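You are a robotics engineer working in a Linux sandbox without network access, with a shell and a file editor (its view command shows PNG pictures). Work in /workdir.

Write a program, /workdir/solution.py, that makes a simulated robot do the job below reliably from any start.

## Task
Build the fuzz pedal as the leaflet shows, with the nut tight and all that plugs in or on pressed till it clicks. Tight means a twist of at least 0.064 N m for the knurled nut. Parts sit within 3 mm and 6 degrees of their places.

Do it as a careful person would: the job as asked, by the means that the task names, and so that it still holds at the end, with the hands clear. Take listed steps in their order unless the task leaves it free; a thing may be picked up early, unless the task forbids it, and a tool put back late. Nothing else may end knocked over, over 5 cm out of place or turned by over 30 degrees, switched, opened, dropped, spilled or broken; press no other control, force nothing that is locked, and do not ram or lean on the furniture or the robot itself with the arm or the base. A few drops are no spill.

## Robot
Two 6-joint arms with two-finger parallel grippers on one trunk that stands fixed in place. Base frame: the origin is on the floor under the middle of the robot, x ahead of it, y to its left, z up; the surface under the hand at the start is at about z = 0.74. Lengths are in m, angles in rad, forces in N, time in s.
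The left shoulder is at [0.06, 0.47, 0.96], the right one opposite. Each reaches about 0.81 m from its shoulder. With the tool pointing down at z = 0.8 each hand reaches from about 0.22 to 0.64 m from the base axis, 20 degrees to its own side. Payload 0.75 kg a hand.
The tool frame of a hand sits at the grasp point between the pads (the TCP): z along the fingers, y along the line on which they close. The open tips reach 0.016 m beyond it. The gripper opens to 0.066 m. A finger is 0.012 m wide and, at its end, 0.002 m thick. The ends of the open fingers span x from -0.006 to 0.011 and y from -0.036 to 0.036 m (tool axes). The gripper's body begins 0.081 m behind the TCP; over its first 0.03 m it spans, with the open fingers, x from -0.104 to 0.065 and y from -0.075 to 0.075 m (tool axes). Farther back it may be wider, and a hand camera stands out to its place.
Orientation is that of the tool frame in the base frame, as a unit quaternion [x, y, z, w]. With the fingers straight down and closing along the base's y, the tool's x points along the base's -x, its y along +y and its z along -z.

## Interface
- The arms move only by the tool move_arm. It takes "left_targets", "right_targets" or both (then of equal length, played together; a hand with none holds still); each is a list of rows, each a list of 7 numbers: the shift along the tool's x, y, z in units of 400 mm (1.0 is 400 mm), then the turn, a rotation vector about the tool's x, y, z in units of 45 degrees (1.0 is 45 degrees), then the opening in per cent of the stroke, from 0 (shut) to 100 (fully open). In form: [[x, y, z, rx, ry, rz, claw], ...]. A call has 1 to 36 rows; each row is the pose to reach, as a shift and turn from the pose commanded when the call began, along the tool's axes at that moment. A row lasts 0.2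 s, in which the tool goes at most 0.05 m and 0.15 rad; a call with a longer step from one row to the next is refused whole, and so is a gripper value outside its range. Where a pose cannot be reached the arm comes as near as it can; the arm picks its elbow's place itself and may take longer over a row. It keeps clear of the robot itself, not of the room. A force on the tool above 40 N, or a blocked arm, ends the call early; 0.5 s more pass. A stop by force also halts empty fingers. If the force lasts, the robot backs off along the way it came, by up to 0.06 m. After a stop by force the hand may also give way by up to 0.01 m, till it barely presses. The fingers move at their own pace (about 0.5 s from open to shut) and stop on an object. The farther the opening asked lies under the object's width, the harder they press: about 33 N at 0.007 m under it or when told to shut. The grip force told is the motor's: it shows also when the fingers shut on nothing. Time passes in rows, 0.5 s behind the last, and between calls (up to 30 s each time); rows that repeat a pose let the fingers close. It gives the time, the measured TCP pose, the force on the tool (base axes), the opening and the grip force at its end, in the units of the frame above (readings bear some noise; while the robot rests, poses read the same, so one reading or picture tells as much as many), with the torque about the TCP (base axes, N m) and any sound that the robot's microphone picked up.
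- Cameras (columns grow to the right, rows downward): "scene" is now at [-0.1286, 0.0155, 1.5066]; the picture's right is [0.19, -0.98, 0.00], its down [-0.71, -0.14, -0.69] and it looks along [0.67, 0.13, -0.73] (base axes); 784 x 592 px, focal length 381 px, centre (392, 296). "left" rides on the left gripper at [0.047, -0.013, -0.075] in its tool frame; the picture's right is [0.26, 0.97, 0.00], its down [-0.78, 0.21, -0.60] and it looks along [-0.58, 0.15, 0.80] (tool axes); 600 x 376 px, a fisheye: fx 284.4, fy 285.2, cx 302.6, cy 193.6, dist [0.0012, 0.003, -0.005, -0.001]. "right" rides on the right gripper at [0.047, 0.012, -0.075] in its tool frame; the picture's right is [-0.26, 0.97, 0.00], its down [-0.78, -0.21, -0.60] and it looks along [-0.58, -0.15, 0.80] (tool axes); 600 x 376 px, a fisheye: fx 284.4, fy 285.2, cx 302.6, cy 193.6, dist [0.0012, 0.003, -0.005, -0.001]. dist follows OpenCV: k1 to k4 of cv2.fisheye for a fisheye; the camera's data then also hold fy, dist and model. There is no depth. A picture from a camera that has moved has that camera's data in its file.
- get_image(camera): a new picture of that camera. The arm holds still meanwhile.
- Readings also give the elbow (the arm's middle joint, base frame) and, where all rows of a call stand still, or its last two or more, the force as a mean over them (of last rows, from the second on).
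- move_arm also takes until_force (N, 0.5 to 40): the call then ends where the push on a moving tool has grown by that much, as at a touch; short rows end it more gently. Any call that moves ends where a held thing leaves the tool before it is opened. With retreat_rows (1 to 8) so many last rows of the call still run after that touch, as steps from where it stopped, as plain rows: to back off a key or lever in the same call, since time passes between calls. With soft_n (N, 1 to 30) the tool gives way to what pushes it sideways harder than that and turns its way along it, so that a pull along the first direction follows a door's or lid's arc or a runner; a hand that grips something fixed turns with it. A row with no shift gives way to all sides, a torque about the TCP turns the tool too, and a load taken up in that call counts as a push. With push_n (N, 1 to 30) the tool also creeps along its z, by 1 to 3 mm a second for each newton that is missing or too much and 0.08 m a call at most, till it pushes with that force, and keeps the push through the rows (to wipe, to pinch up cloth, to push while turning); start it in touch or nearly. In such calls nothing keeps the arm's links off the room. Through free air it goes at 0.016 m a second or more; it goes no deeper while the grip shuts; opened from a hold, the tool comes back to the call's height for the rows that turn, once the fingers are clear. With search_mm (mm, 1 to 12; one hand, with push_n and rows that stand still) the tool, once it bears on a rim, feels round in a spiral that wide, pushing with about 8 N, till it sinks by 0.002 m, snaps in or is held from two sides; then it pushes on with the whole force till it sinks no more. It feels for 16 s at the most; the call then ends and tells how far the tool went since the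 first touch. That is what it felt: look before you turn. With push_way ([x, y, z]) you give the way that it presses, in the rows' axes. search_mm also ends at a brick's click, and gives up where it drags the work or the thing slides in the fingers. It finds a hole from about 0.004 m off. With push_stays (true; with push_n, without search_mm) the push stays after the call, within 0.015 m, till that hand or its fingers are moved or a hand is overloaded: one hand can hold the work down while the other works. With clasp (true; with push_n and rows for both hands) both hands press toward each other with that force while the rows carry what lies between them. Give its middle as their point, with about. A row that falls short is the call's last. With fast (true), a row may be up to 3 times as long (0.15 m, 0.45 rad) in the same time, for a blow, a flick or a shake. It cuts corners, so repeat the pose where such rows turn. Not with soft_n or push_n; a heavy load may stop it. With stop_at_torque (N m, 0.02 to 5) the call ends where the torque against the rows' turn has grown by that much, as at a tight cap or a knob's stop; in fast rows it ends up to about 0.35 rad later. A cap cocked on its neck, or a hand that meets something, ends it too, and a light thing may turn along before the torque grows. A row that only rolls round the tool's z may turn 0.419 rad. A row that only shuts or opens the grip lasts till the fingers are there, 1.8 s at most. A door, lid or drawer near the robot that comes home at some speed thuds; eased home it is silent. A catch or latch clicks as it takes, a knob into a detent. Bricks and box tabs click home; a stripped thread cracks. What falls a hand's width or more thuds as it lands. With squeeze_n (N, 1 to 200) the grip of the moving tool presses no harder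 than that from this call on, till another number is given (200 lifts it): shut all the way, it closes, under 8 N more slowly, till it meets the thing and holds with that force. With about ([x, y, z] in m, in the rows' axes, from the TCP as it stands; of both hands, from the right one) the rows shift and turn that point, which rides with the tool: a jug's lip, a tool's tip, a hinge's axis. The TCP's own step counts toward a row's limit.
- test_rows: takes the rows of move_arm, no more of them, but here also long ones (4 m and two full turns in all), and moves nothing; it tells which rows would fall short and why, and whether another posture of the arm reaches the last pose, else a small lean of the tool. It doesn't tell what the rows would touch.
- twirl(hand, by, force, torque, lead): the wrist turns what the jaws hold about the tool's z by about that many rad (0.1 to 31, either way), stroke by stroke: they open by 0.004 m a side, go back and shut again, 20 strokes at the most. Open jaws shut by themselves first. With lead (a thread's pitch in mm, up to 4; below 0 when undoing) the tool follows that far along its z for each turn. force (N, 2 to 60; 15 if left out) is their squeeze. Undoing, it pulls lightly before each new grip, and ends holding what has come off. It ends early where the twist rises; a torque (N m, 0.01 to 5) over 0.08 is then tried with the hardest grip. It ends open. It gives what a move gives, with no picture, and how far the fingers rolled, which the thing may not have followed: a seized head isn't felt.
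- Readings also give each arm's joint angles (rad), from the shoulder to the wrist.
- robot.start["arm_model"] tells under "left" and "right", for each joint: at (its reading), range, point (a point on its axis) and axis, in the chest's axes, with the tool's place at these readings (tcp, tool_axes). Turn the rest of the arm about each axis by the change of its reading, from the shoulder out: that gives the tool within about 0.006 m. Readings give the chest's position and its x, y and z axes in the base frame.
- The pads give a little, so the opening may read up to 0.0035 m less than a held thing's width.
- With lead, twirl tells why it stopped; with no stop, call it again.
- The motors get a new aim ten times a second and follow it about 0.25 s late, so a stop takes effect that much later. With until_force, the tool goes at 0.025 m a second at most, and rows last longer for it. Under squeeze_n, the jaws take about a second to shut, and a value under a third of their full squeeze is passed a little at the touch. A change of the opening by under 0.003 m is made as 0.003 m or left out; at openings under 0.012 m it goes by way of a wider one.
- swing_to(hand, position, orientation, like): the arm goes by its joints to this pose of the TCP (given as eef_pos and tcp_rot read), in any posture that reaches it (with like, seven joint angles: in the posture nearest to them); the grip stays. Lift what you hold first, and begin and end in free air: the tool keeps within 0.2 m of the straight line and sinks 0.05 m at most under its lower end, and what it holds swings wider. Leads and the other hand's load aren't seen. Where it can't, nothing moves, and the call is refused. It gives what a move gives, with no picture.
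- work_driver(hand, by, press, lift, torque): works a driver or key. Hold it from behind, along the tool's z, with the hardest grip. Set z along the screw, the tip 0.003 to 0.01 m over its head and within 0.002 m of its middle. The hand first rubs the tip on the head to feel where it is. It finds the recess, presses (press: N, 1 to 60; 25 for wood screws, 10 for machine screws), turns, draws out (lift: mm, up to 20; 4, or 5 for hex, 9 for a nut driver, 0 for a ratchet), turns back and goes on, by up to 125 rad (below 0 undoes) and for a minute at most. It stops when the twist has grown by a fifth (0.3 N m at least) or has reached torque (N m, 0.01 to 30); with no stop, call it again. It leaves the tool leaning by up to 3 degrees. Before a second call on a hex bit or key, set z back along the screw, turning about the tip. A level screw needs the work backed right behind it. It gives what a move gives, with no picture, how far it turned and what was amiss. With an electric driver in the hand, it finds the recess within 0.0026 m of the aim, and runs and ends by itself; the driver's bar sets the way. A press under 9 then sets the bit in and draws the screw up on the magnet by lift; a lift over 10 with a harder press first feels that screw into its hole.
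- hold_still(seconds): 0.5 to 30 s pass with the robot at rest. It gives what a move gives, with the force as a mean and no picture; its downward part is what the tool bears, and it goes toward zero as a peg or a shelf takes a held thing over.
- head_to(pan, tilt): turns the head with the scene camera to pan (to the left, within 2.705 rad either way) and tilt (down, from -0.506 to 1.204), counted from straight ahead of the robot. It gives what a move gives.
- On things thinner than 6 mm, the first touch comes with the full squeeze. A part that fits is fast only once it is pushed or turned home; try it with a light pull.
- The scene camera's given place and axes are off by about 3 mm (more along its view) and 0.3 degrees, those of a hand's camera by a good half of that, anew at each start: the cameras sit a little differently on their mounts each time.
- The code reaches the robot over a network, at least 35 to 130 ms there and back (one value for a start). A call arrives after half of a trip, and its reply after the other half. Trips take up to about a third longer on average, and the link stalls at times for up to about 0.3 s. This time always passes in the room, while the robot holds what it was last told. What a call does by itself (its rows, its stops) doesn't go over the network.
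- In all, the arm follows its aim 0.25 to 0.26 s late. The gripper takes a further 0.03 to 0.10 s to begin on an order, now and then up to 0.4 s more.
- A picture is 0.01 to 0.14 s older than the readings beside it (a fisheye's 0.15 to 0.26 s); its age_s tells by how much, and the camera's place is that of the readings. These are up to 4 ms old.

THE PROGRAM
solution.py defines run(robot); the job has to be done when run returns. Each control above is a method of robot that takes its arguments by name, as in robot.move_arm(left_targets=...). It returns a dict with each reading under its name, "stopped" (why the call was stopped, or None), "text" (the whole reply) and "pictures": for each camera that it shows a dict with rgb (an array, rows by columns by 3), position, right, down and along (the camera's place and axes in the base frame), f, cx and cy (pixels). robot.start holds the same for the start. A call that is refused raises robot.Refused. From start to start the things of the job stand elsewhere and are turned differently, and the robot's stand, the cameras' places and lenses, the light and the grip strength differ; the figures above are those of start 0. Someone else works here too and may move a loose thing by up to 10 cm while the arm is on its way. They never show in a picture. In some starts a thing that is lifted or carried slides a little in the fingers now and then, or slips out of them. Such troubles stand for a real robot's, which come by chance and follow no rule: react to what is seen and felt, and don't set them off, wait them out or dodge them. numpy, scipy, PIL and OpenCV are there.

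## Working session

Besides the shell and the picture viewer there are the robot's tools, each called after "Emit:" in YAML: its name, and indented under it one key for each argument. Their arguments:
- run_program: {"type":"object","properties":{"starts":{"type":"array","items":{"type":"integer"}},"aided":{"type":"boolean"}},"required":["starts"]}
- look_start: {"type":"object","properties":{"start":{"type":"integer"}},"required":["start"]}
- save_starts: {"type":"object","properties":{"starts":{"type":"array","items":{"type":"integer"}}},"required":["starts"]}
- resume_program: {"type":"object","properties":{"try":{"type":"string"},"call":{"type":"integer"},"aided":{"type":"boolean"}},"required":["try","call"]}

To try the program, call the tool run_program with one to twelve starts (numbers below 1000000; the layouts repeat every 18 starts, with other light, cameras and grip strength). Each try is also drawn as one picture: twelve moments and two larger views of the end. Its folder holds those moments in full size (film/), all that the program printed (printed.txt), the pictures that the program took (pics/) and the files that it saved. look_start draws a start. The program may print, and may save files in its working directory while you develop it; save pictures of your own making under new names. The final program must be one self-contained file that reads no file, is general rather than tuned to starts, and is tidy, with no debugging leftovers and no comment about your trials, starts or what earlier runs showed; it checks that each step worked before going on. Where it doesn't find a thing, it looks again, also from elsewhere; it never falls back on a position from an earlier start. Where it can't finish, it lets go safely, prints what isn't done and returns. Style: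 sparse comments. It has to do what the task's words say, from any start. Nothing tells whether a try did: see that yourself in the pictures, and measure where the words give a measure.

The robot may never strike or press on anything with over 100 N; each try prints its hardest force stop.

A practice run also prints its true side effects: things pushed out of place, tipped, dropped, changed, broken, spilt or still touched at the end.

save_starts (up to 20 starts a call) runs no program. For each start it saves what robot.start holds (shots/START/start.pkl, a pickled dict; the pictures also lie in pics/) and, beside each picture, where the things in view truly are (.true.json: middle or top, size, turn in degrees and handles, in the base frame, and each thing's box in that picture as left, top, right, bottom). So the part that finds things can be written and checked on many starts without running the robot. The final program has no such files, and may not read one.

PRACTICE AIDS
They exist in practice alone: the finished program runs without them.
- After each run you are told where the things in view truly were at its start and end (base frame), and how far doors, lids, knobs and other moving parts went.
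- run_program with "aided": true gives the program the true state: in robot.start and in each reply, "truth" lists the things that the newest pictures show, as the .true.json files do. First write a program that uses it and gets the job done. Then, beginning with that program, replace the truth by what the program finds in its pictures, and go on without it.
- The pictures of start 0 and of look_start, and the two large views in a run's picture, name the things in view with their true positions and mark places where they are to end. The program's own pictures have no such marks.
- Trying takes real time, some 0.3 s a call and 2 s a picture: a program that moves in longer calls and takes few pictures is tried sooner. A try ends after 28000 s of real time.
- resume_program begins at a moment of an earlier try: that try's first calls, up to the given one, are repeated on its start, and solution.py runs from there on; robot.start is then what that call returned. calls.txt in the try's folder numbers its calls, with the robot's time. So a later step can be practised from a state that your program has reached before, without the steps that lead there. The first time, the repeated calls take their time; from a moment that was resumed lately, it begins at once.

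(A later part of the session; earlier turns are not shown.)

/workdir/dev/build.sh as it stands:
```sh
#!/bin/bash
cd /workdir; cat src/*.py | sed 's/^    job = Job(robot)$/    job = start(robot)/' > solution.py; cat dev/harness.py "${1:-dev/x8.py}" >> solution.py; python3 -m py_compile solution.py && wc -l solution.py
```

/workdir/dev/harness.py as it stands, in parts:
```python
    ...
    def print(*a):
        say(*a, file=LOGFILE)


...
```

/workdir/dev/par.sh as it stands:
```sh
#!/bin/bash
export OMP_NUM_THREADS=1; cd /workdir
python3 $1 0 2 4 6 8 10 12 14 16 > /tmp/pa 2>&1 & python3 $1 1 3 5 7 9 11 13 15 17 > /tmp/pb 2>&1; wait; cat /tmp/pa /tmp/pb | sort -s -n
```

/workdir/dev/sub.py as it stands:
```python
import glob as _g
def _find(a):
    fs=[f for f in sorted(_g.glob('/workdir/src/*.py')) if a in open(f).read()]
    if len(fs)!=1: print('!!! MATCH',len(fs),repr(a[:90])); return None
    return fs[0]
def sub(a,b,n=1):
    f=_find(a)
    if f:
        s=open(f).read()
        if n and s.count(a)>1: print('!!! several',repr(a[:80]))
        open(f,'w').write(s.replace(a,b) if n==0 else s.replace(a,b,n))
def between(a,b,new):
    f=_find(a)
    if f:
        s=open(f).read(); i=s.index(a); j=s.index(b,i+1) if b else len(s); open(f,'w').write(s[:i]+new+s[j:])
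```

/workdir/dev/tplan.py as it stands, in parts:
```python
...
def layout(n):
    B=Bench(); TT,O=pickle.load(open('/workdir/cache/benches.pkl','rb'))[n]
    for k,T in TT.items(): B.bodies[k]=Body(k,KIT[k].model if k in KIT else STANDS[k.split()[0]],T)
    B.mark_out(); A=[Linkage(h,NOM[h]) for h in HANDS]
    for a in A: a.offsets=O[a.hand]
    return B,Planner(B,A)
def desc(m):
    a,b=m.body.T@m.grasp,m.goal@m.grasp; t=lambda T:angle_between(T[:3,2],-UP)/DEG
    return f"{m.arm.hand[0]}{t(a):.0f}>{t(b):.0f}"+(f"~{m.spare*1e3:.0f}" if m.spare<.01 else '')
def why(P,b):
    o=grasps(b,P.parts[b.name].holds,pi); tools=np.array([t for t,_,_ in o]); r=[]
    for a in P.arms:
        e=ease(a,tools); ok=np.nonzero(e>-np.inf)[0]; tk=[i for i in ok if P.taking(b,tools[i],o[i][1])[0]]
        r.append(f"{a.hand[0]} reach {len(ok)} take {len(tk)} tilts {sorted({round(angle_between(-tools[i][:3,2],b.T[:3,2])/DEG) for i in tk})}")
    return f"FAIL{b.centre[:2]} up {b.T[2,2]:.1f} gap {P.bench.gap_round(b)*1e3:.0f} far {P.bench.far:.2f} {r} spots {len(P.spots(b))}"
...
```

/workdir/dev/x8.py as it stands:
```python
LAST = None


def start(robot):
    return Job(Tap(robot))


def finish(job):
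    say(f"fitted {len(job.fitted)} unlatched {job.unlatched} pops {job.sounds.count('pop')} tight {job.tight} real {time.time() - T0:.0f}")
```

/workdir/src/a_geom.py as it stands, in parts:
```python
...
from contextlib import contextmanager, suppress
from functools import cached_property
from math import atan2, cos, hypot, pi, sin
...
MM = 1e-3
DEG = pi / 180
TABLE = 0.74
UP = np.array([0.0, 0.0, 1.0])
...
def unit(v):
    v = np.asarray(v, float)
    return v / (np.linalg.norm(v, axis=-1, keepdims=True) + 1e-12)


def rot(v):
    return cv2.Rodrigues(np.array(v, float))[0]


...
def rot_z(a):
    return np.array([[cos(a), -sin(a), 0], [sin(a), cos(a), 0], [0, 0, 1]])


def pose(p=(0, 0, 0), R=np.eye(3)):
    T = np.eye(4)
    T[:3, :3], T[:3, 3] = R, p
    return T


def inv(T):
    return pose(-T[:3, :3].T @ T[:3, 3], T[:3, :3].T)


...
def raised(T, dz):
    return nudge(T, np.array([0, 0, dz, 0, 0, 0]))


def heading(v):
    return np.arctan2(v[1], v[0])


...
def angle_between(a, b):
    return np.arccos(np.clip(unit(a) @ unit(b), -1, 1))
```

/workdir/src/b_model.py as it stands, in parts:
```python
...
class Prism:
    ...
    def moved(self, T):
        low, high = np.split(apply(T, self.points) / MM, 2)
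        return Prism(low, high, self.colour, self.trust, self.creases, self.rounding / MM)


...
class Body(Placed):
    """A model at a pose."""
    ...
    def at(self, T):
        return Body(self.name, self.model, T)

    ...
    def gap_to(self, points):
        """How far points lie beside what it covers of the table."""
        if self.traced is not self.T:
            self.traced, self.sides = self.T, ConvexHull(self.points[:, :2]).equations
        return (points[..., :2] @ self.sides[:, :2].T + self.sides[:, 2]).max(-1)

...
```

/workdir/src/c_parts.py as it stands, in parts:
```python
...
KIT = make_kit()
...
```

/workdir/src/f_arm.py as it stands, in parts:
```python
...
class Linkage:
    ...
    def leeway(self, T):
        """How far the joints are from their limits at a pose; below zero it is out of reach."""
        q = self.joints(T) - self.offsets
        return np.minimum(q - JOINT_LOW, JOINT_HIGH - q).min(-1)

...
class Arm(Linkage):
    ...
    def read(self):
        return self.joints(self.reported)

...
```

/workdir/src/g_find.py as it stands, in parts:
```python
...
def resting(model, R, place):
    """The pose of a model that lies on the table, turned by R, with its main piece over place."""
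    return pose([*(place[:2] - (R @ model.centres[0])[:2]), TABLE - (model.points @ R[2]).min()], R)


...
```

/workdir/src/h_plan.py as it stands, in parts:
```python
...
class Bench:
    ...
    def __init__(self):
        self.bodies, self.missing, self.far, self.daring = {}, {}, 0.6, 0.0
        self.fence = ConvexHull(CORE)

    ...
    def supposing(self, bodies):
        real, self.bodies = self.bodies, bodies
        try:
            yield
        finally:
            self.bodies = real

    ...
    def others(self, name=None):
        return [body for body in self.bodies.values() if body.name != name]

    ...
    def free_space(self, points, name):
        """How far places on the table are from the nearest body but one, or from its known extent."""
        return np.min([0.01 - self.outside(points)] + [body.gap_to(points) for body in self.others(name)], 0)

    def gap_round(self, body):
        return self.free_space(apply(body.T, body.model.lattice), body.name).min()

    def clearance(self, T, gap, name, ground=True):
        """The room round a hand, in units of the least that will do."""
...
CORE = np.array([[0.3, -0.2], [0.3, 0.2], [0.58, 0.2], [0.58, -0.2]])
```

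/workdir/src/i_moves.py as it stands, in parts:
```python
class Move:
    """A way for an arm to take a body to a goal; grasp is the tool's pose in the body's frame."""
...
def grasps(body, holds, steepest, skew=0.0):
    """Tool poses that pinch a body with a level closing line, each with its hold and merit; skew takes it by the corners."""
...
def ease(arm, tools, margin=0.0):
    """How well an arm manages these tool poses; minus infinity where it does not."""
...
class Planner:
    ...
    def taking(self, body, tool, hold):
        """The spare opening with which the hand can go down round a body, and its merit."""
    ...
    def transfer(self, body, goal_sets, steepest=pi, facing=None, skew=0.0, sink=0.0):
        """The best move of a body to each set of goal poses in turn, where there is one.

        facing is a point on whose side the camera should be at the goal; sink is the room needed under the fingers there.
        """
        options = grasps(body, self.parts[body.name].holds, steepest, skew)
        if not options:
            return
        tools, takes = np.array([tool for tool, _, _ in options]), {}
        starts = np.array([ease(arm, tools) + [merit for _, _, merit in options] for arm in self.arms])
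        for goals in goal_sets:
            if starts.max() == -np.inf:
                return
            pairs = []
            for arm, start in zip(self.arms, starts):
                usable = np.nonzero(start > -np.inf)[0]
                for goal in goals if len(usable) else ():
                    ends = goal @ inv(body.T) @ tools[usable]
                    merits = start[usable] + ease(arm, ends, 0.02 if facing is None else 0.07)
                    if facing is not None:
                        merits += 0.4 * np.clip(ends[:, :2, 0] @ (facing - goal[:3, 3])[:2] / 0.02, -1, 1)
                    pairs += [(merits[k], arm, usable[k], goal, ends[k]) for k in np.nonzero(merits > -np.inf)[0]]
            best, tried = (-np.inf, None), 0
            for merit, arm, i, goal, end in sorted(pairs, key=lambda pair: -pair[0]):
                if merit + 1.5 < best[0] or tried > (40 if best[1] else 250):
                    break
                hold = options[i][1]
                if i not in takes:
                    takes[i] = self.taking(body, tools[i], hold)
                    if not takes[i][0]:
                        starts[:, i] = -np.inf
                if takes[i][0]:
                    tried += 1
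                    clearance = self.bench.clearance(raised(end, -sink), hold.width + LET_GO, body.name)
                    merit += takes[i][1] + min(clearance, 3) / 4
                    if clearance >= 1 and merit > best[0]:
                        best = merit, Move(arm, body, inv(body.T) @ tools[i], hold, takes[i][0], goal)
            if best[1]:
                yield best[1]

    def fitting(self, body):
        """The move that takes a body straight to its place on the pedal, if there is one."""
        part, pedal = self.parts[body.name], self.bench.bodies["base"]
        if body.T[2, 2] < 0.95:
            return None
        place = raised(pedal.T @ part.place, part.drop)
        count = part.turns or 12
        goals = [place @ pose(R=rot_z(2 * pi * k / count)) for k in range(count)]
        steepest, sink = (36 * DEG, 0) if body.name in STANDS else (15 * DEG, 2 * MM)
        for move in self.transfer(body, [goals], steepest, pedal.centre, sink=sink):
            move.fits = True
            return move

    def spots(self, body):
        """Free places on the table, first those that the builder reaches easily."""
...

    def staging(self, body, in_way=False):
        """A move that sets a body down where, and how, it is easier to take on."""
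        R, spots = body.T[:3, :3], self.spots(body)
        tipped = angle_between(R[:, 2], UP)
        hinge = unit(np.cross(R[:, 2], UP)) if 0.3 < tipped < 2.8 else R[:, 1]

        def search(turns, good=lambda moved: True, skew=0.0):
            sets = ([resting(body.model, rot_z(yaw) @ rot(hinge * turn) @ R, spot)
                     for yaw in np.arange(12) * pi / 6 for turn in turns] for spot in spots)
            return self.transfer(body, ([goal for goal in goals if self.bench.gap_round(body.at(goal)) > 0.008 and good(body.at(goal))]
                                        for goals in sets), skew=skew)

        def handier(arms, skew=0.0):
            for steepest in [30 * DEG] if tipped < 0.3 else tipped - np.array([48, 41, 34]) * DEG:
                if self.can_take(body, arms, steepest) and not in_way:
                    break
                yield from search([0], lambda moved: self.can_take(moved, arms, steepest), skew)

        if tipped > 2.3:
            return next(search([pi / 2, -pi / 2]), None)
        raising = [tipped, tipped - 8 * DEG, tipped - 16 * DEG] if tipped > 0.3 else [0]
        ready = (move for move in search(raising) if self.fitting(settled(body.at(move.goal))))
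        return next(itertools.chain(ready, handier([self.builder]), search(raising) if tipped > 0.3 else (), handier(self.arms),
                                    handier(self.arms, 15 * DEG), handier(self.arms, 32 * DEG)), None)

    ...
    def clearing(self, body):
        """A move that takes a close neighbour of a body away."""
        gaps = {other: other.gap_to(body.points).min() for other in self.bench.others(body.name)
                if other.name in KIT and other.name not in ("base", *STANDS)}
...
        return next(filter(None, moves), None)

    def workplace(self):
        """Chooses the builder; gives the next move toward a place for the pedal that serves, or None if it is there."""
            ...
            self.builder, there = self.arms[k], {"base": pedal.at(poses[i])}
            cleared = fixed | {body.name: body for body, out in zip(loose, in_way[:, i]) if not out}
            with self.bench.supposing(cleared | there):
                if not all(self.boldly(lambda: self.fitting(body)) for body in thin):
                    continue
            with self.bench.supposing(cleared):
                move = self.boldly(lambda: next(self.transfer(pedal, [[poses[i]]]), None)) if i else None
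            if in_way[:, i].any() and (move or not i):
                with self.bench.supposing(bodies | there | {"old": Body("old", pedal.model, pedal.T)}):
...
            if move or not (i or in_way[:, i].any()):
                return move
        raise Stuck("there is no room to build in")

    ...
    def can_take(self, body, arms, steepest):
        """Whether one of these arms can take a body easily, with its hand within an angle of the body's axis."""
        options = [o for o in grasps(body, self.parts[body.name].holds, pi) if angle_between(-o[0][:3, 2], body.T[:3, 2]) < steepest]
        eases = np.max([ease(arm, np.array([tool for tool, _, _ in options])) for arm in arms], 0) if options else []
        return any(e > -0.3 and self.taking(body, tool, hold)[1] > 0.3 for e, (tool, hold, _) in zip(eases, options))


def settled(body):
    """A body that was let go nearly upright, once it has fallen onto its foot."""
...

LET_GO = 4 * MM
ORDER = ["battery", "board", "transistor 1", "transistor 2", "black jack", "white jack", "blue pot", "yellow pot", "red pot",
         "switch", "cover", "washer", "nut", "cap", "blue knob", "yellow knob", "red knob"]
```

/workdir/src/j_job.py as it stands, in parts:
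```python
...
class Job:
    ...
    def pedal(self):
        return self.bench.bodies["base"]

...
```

View /workdir/pics/m.png

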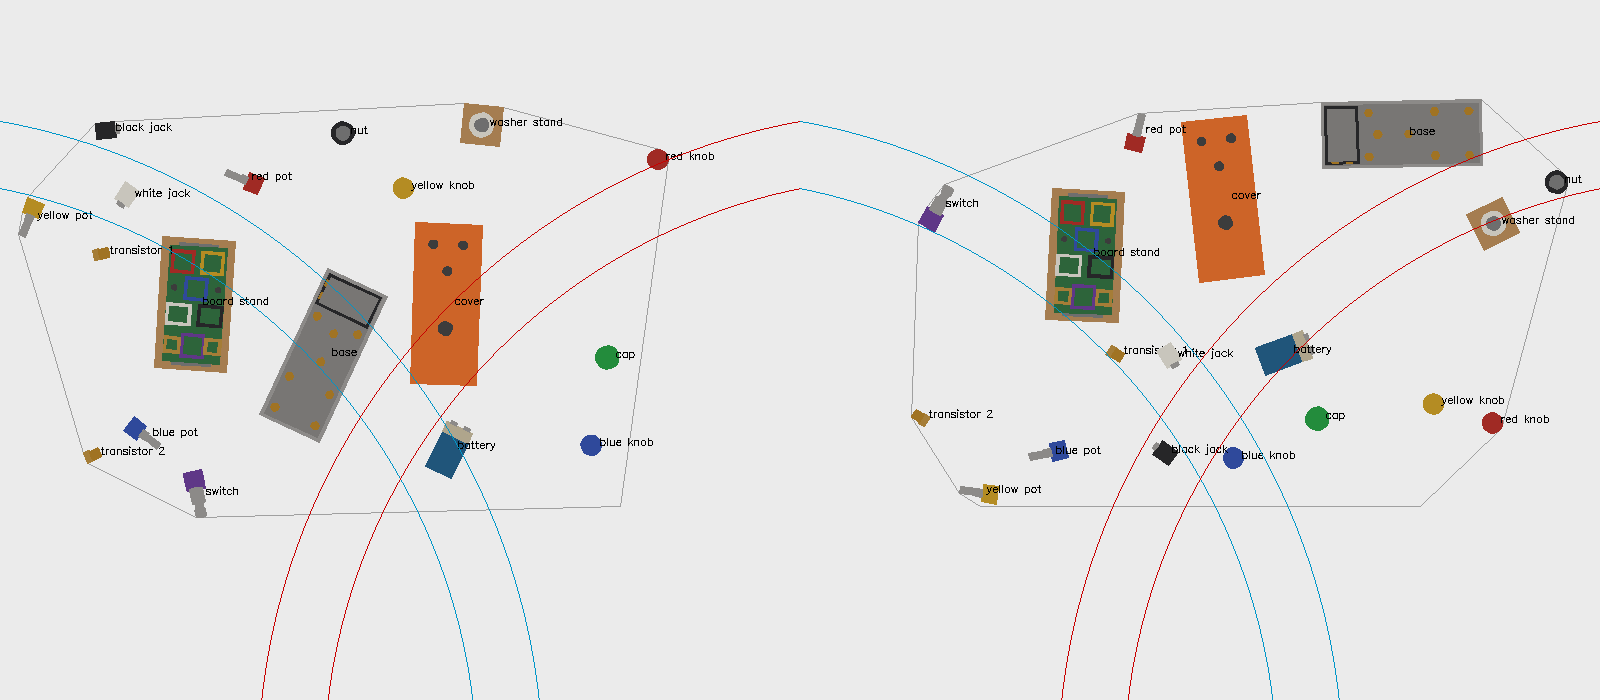

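```bash
cd /workdir && export OMP_NUM_THREADS=1 && grep -n "steepest, sink" src/h_plan.py; cat > dev/t5.py <<'EOF'
exec(open('/workdir/dev/tplan.py').read().split("if __name__")[0])
B,P=layout(11); P.builder=P.arms[1]; b=B.bodies['washer']; a=P.arms[1]
o=grasps(b,P.parts[b.name].holds[:1],pi); tools=np.array([t for t,_,_ in o]); e=ease(a,tools)
ok=[i for i in np.nonzero(e>-np.inf)[0] if P.taking(b,tools[i],o[i][1])[0]]
for x,y in((.33,-.04),(.36,.03),(.33,.06),(.4,0)):
    B.bodies['base'].T=pose([x,y,TABLE],rot_z(pi/2))
    for i in ok:
        ends=np.array([raised(B.bodies['base'].T@KIT['washer'].place,.0045)@pose(R=rot_z(k*pi/6))@inv(b.T)@tools[i] for k in range(12)])
        print(x,y,i,a.leeway(ends).round(2),(ease(a,ends,.07)>-9)*1,[round(B.clearance(E,.026,'washer'),1) for E in ends[ease(a,ends,.07)>-9]])
    print(P.fitting(b))
EOF
python3 dev/t5.py | sed 's/np.float64//g' | head -50
```

```text
0.33 -0.04 118 [ 0.28 -0.21  0.13  0.48  0.28 -0.01 -0.22 -0.22 -0.22 -0.22  0.2   0.42] [1 0 1 1 1 0 0 0 0 0 1 1] [(1.5), (1.5), (1.5), (1.5), (1.5), (1.5)]
0.33 -0.04 133 [ 0.06 -0.07  0.35  0.39  0.16 -0.22 -0.22 -0.22 -0.22  0.06  0.32  0.5 ] [0 0 1 1 1 0 0 0 0 0 1 1] [(1.5), (1.5), (1.5), (1.5), (1.5)]
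0.33 -0.04 301 [ 0.07 -0.06  0.35  0.38  0.14 -0.23 -0.23 -0.23 -0.23  0.03  0.31  0.49] [0 0 1 1 1 0 0 0 0 0 1 0] [(1.5), (1.5), (1.5), (1.5)]
None
0.36 0.03 118 [ 0.36 -0.11  0.15  0.29 -0.04 -0.22 -0.22 -0.22 -0.22 -0.22 -0.22  0.18] [1 0 1 1 0 0 0 0 0 0 0 1] [(1.5), (1.5), (1.5), (1.5)]
0.36 0.03 133 [ 0.11 -0.08  0.38  0.16 -0.22 -0.22 -0.22 -0.22 -0.22 -0.22  0.    0.3 ] [1 0 1 1 0 0 0 0 0 0 0 1] [(1.5), (1.5), (1.5), (1.5)]
0.36 0.03 301 [ 0.11 -0.09  0.38  0.16 -0.23 -0.22 -0.22 -0.22 -0.22 -0.23 -0.01  0.3 ] [1 0 1 1 0 0 0 0 0 0 0 1] [(1.5), (1.5), (1.5), (1.5)]
None
0.33 0.06 118 [ 0.34 -0.04  0.1   0.28 -0.05 -0.22 -0.22 -0.22 -0.22 -0.22 -0.22  0.1 ] [1 0 1 1 0 0 0 0 0 0 0 1] [(1.5), (1.5), (1.5), (1.5)]
0.33 0.06 133 [ 0.19 -0.11  0.34  0.16 -0.22 -0.22 -0.22 -0.22 -0.22 -0.22 -0.22  0.24] [1 0 1 1 0 0 0 0 0 0 0 1] [(1.5), (1.5), (1.5), (1.5)]
0.33 0.06 301 [ 0.18 -0.13  0.34  0.15 -0.23 -0.22 -0.22 -0.22 -0.22 -0.23 -0.23  0.24] [1 0 1 1 0 0 0 0 0 0 0 0] [(1.5), (1.5), (1.5)]
None
0.4 0 118 [ 0.27 -0.16  0.22  0.26 -0.19 -0.22 -0.22 -0.22 -0.22 -0.22 -0.22  0.23] [1 0 1 1 0 0 0 0 0 0 0 1] [(1.5), (1.5), (1.5), (1.5)]
0.4 0 133 [ 0.03 -0.01  0.36  0.12 -0.22 -0.22 -0.22 -0.22 -0.22 -0.22  0.08  0.34] [0 0 1 1 0 0 0 0 0 0 1 1] [(1.5), (1.5), (1.5), (1.5)]
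0.4 0 301 [ 0.03 -0.02  0.35  0.11 -0.23 -0.22 -0.22 -0.22 -0.22 -0.23  0.07  0.34] [0 0 1 1 0 0 0 0 0 0 1 1] [(1.5), (1.5), (1.5), (1.5)]
None
```

```bash
cd /workdir && export OMP_NUM_THREADS=1 && sed -i 's/steepest, sink = (36 \* DEG, 0) if/steepest, sink = (50 * DEG, 0) if/' src/i_moves.py && grep -n "steepest, sink" src/*.py; python3 dev/tplan.py 11; cat > dev/t5.py <<'EOF'
exec(open('/workdir/dev/tplan.py').read().split("if __name__")[0])
B,P=layout(6)
pb=P.boldly
def boldly(plan):
    t=time.time(); m=pb(plan); print(P.builder.hand[0],B.bodies['base'].T[:2,3],round(heading(B.bodies['base'].T[:,0])/DEG),plan.__code__.co_names[:2],m and (m.body.name,desc(m)),f'{time.time()-t:.1f}',flush=True); return m
P.boldly=boldly
for i in range(3):
    m=P.workplace(); B.bodies[m.body.name]=settled(m.body.at(m.goal)); print('==>',m.body.name)
    if m.body.name=='base': break
EOF
timeout 100 python3 dev/t5.py | head -50
```

```text
src/i_moves.py:117:        steepest, sink = (50 * DEG, 0) if body.name in STANDS else (15 * DEG, 2 * MM)
11 left [0.39 0.09] moves 32 3s 9s base l7>7 | board l0>0 | washer r42>42
l [0.37 0.06] -30 ('fitting',) ('washer', 'r14>14') 0.3
l [0.37 0.06] -30 ('fitting',) ('board', 'l14>14') 0.0
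l [ 0.64 -0.18] -179 ('next', 'transfer') None 0.0
l [0.4  0.12] 165 ('fitting',) ('washer', 'r42>42') 0.1
l [0.4  0.12] 165 ('fitting',) ('board', 'l21>21') 0.1
l [ 0.64 -0.18] -179 ('next', 'transfer') None 0.0
l [0.4  0.12] -15 ('fitting',) ('washer', 'r21>21') 0.3
l [0.4  0.12] -15 ('fitting',) ('board', 'l21>21') 0.1
l [ 0.64 -0.18] -179 ('next', 'transfer') None 0.0
r [ 0.39 -0.16] 105 ('fitting',) ('washer', 'r0>0') 0.2
r [ 0.39 -0.16] 105 ('fitting',) None 0.0
r [ 0.42 -0.15] 105 ('fitting',) ('washer', 'r0>0') 0.2
r [ 0.42 -0.15] 105 ('fitting',) None 0.0
l [0.37 0.06] 150 ('fitting',) ('washer', 'r28>28') 0.2
l [0.37 0.06] 150 ('fitting',) ('board', 'l21>21') 0.1
l [ 0.64 -0.18] -179 ('next', 'transfer') None 0.0
r [ 0.39 -0.16] -75 ('fitting',) ('washer', 'r0>0') 0.3
r [ 0.39 -0.16] -75 ('fitting',) None 0.0
r [ 0.42 -0.15] -75 ('fitting',) ('washer', 'r0>0') 0.3
r [ 0.42 -0.15] -75 ('fitting',) None 0.0
l [0.37 0.08] 135 ('fitting',) ('washer', 'r28>28') 0.2
l [0.37 0.08] 135 ('fitting',) ('board', 'l21>21') 0.1
l [ 0.64 -0.18] -179 ('next', 'transfer') None 0.0
r [ 0.37 -0.04] -45 ('fitting',) ('washer', 'r0>0') 0.3
r [ 0.37 -0.04] -45 ('fitting',) None 0.0
l [0.42 0.14] -30 ('fitting',) ('washer', 'r28>28') 0.2
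l [0.42 0.14] -30 ('fitting',) ('board', 'l21>21') 0.1
l [ 0.64 -0.18] -179 ('next', 'transfer') None 0.0
r [ 0.37 -0.04] 135 ('fitting',) ('washer', 'r7>7') 0.2
r [ 0.37 -0.04] 135 ('fitting',) None 0.1
l [0.42 0.14] 150 ('fitting',) ('washer', 'r49>49') 0.1
l [0.42 0.14] 150 ('fitting',) ('board', 'l21>21') 0.1
l [ 0.64 -0.18] -179 ('next', 'transfer') None 0.0
r [ 0.36 -0.09] 0 ('fitting',) ('washer', 'r0>0') 0.3
r [ 0.36 -0.09] 0 ('fitting',) None 0.0
l [0.39 0.06] -15 ('fitting',) ('washer', 'r21>21') 0.3
l [0.39 0.06] -15 ('fitting',) ('board', 'l14>14') 0.0
l [ 0.64 -0.18] -179 ('next', 'transfer') None 0.0
l [0.34 0.08] 180 ('fitting',) ('washer', 'r28>28') 0.2
l [0.34 0.08] 180 ('fitting',) ('board', 'l21>21') 0.0
l [ 0.64 -0.18] -179 ('next', 'transfer') ('base', 'r28>28') 0.0
```

```bash
cd /workdir && export OMP_NUM_THREADS=1 && cat > dev/t5.py <<'EOF'
exec(open('/workdir/dev/tplan.py').read().split("if __name__")[0])
B,P=layout(6)
ps=P.staging
def staging(b,w=False):
    t=time.time(); print('staging',b.name,B.daring,B.bodies['base'].T[:2,3],why(P,b),flush=True); m=ps(b,w); print(m and (m.body.name,desc(m),m.goal[:2,3]),f'{time.time()-t:.1f}',flush=True); return m
P.staging=staging
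for i in range(3):
    m=P.workplace(); B.bodies[m.body.name]=settled(m.body.at(m.goal)); print('==>',m.body.name)
    if m.body.name=='base': break
EOF
timeout 120 python3 dev/t5.py | head -50
```

```text
staging blue pot 0 [0.34 0.08] FAIL[0.35 0.14] up -0.0 gap -26 far 0.68 ['l reach 123 take 0 tilts []', 'r reach 16 take 0 tilts []'] spots 74
None 23.8
staging blue pot 0.012 [0.34 0.08] FAIL[0.35 0.14] up -0.0 gap -26 far 0.68 ['l reach 123 take 0 tilts []', 'r reach 16 take 0 tilts []'] spots 74
None 22.4
staging blue pot 0.025 [0.34 0.08] FAIL[0.35 0.14] up -0.0 gap -26 far 0.68 ['l reach 123 take 0 tilts []', 'r reach 16 take 0 tilts []'] spots 74
None 21.3
staging blue pot 0.04 [0.34 0.08] FAIL[0.35 0.14] up -0.0 gap -26 far 0.68 ['l reach 123 take 0 tilts []', 'r reach 16 take 0 tilts []'] spots 74
None 20.8
staging blue pot 0.06 [0.34 0.08] FAIL[0.35 0.14] up -0.0 gap -26 far 0.68 ['l reach 123 take 0 tilts []', 'r reach 16 take 0 tilts []'] spots 74
None 20.9
staging cap 0 [ 0.36 -0.09] FAIL[ 0.38 -0.11] up 1.0 gap -17 far 0.68 ['l reach 44 take 0 tilts []', 'r reach 274 take 0 tilts []'] spots 91
```

```bash
cd /workdir && export OMP_NUM_THREADS=1 && cat > dev/p1.py <<'EOF'
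exec(open('/workdir/dev/sub.py').read())
between('''    def staging(self, body, in_way=False):''','''    def boldly(''','''    def setting_down(self, body, turns=(0,), good=lambda moved: True, skew=0.0):
        """Moves that set a body down on a free spot, raised by one of these turns, so that it is good."""
        R = body.T[:3, :3]
        hinge = unit(np.cross(R[:, 2], UP)) if abs(R[2, 2]) < 0.95 else R[:, 1]
        sets = ([body.at(resting(body.model, rot_z(yaw) @ rot(hinge * turn) @ R, spot))
                 for yaw in np.arange(12) * pi / 6 for turn in turns] for spot in self.spots(body))
        yield from self.transfer(body, ([moved.T for moved in each if self.bench.gap_round(moved) > 0.008 and good(moved)]
                                        for each in sets), skew=skew)

    def staging(self, body):
        """A move that sets a body down where, and how, it is easier to take on."""
        def handier(arms, skew=0.0):
            for steepest in [30 * DEG] if upright else tipped - np.array([48, 41, 34]) * DEG:
                if self.can_take(body, arms, steepest):
                    break
                yield from self.setting_down(body, good=lambda moved: self.can_take(moved, arms, steepest), skew=skew)

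        tipped = angle_between(body.T[:3, 2], UP)
        if tipped > 2.3:
            return next(self.setting_down(body, [pi / 2, -pi / 2]), None)
        upright = tipped < 0.3
        raising = [0] if upright else tipped - np.array([0, 8, 16]) * DEG
        ready = (move for move in itertools.islice(self.setting_down(body, raising), 30) if self.fitting(settled(body.at(move.goal))))
        return next(itertools.chain(ready, handier([self.builder]), () if upright else self.setting_down(body, raising),
                                    *(handier(self.arms, skew) for skew in SKEWS)), None)

    def aside(self, body):
        """A move that just takes a body out of the way."""
        return self.boldly(lambda: next((move for skew in SKEWS for move in self.setting_down(body, skew=skew)), None))

''')
sub('''        moves = (self.boldly(lambda: self.staging(other, True)) for other in sorted(gaps, key=gaps.get) if gaps[other] < 0.03)
        return next(filter(None, moves), None)''','''        return next(filter(None, (self.aside(other) for other in sorted(gaps, key=gaps.get) if gaps[other] < 0.03)), None)''')
sub('''                with self.bench.supposing(bodies | there | {"old": Body("old", pedal.model, pedal.T)}):
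                    move = self.boldly(lambda: self.staging(loose[in_way[:, i].argmax()], True))
''','''                self.bench.reserved = [there["base"]]
                move, self.bench.reserved = self.aside(loose[in_way[:, i].argmax()]), []
''')
sub('''[body.gap_to(points) for body in self.others(name)], 0)''','''[body.gap_to(points) for body in self.others(name) + self.reserved], 0)''')
sub('''        self.bodies, self.missing, self.far, self.daring = {}, {}, 0.6, 0.0
        self.fence = ConvexHull(CORE)''','''        self.bodies, self.missing, self.reserved = {}, {}, []
        self.fence, self.far, self.daring = ConvexHull(CORE), 0.6, 0.0''')
sub('''LET_GO = 4 * MM
''','''LET_GO, SKEWS = 4 * MM, (0, 15 * DEG, 32 * DEG)
''')
sub('''        tools, takes = np.array([tool for tool, _, _ in options]), {}
        starts = np.array([ease(arm, tools) + [merit for _, _, merit in options] for arm in self.arms])
        for goals in goal_sets:
            if starts.max() == -np.inf:
                return
            pairs = []''','''        tools, taking = np.array([tool for tool, _, _ in options]), cache(lambda i: self.taking(body, *options[i][:2]))
        starts = np.array([ease(arm, tools) + [merit for _, _, merit in options] for arm in self.arms])
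        if not any(taking(i)[0] for i in np.argsort(-starts.max(0)) if starts[:, i].max() > -np.inf):
            return
        for goals in goal_sets:
            pairs = []''')
sub('''                hold = options[i][1]
                if i not in takes:
                    takes[i] = self.taking(body, tools[i], hold)
                    if not takes[i][0]:
                        starts[:, i] = -np.inf
                if takes[i][0]:
                    tried += 1
                    clearance = self.bench.clearance(raised(end, -sink), hold.width + LET_GO, body.name)
                    merit += takes[i][1] + min(clearance, 3) / 4
                    if clearance >= 1 and merit > best[0]:
                        best = merit, Move(arm, body, inv(body.T) @ tools[i], hold, takes[i][0], goal)
''','''                hold, (spare, bonus) = options[i][1], taking(i)
                if not spare:
                    starts[:, i] = -np.inf
                    continue
                tried += 1
                clearance = self.bench.clearance(raised(end, -sink), hold.width + LET_GO, body.name)
                merit += bonus + min(clearance, 3) / 4
                if clearance >= 1 and merit > best[0]:
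                    best = merit, Move(arm, body, inv(body.T) @ tools[i], hold, spare, goal)
''')
sub('from functools import cached_property','from functools import cache, cached_property')
EOF
python3 dev/p1.py; time timeout 575 dev/par.sh dev/tplan.py
```

```text
0 left [0.34 0.05] moves 32 3s 10s base l21>21 | board l7>7 | washer r21>21
1 right [ 0.36 -0.07] moves 27 3s 9s | board r21>21 | washer r0>0
2 right [ 0.33 -0.04] moves 28 3s 9s base l7>7 | board l14>14 | washer r21>21
3 left [0.31 0.06] moves 26 3s 8s base r7>7~6 | board l14>14 | washer r21>21
4 right [ 0.34 -0.01] moves 27 3s 9s base r7>8 | board l14>14 | washer r0>0
5 left [0.33 0.06] moves 27 3s 7s base l7>7 | board l14>14 | washer r21>21
6 left [0.34 0.08] moves 33 12s 13s blue pot l0>0 black jack l0>0 base r28>28 | board l21>21 | washer r28>28
7 left [0.39 0.05] moves 33 3s 105s base r7>7 | board r21>21 | washer r14>14
8 left [0.31 0.03] moves 27 3s 6s base r7>7 | board r14>14 | washer r0>0
9 right [ 0.37 -0.04] moves 27 3s 8s base r7>7 | board l7>7 | washer r0>0
10 right [ 0.36 -0.04] moves 31 3s 18s base r7>7~6 | board r21>21 | washer r0>0
11 left [0.39 0.09] moves 32 3s 9s base l7>7 | board l0>0 | washer r42>42
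12 right [ 0.34 -0.06] moves 31 3s 27s base r0>0~6 | board r7>7 | washer r0>0
13 right [ 0.39 -0.13] moves 26 3s 8s | board r7>7 | washer r0>0
14 right [ 0.36 -0.04] moves 27 3s 12s base r7>7 | board l0>0 | washer r0>0
15 right [ 0.31 -0.09] moves 29 3s 13s base r0>0 | board l7>7 | washer r0>0
16 right [ 0.36 -0.09] moves 29 3s 16s base r7>8 | board r28>28 | washer r0>1
17 right [ 0.34 -0.07] moves 27 7s 6s switch r0>0 base r7>7 | board l7>7 | washer r0>0
real	3m25.409s
user	5m43.157s
sys	0m14.669s
```

```bash
cd /workdir && dev/build.sh
```

```text
2287 solution.py
```

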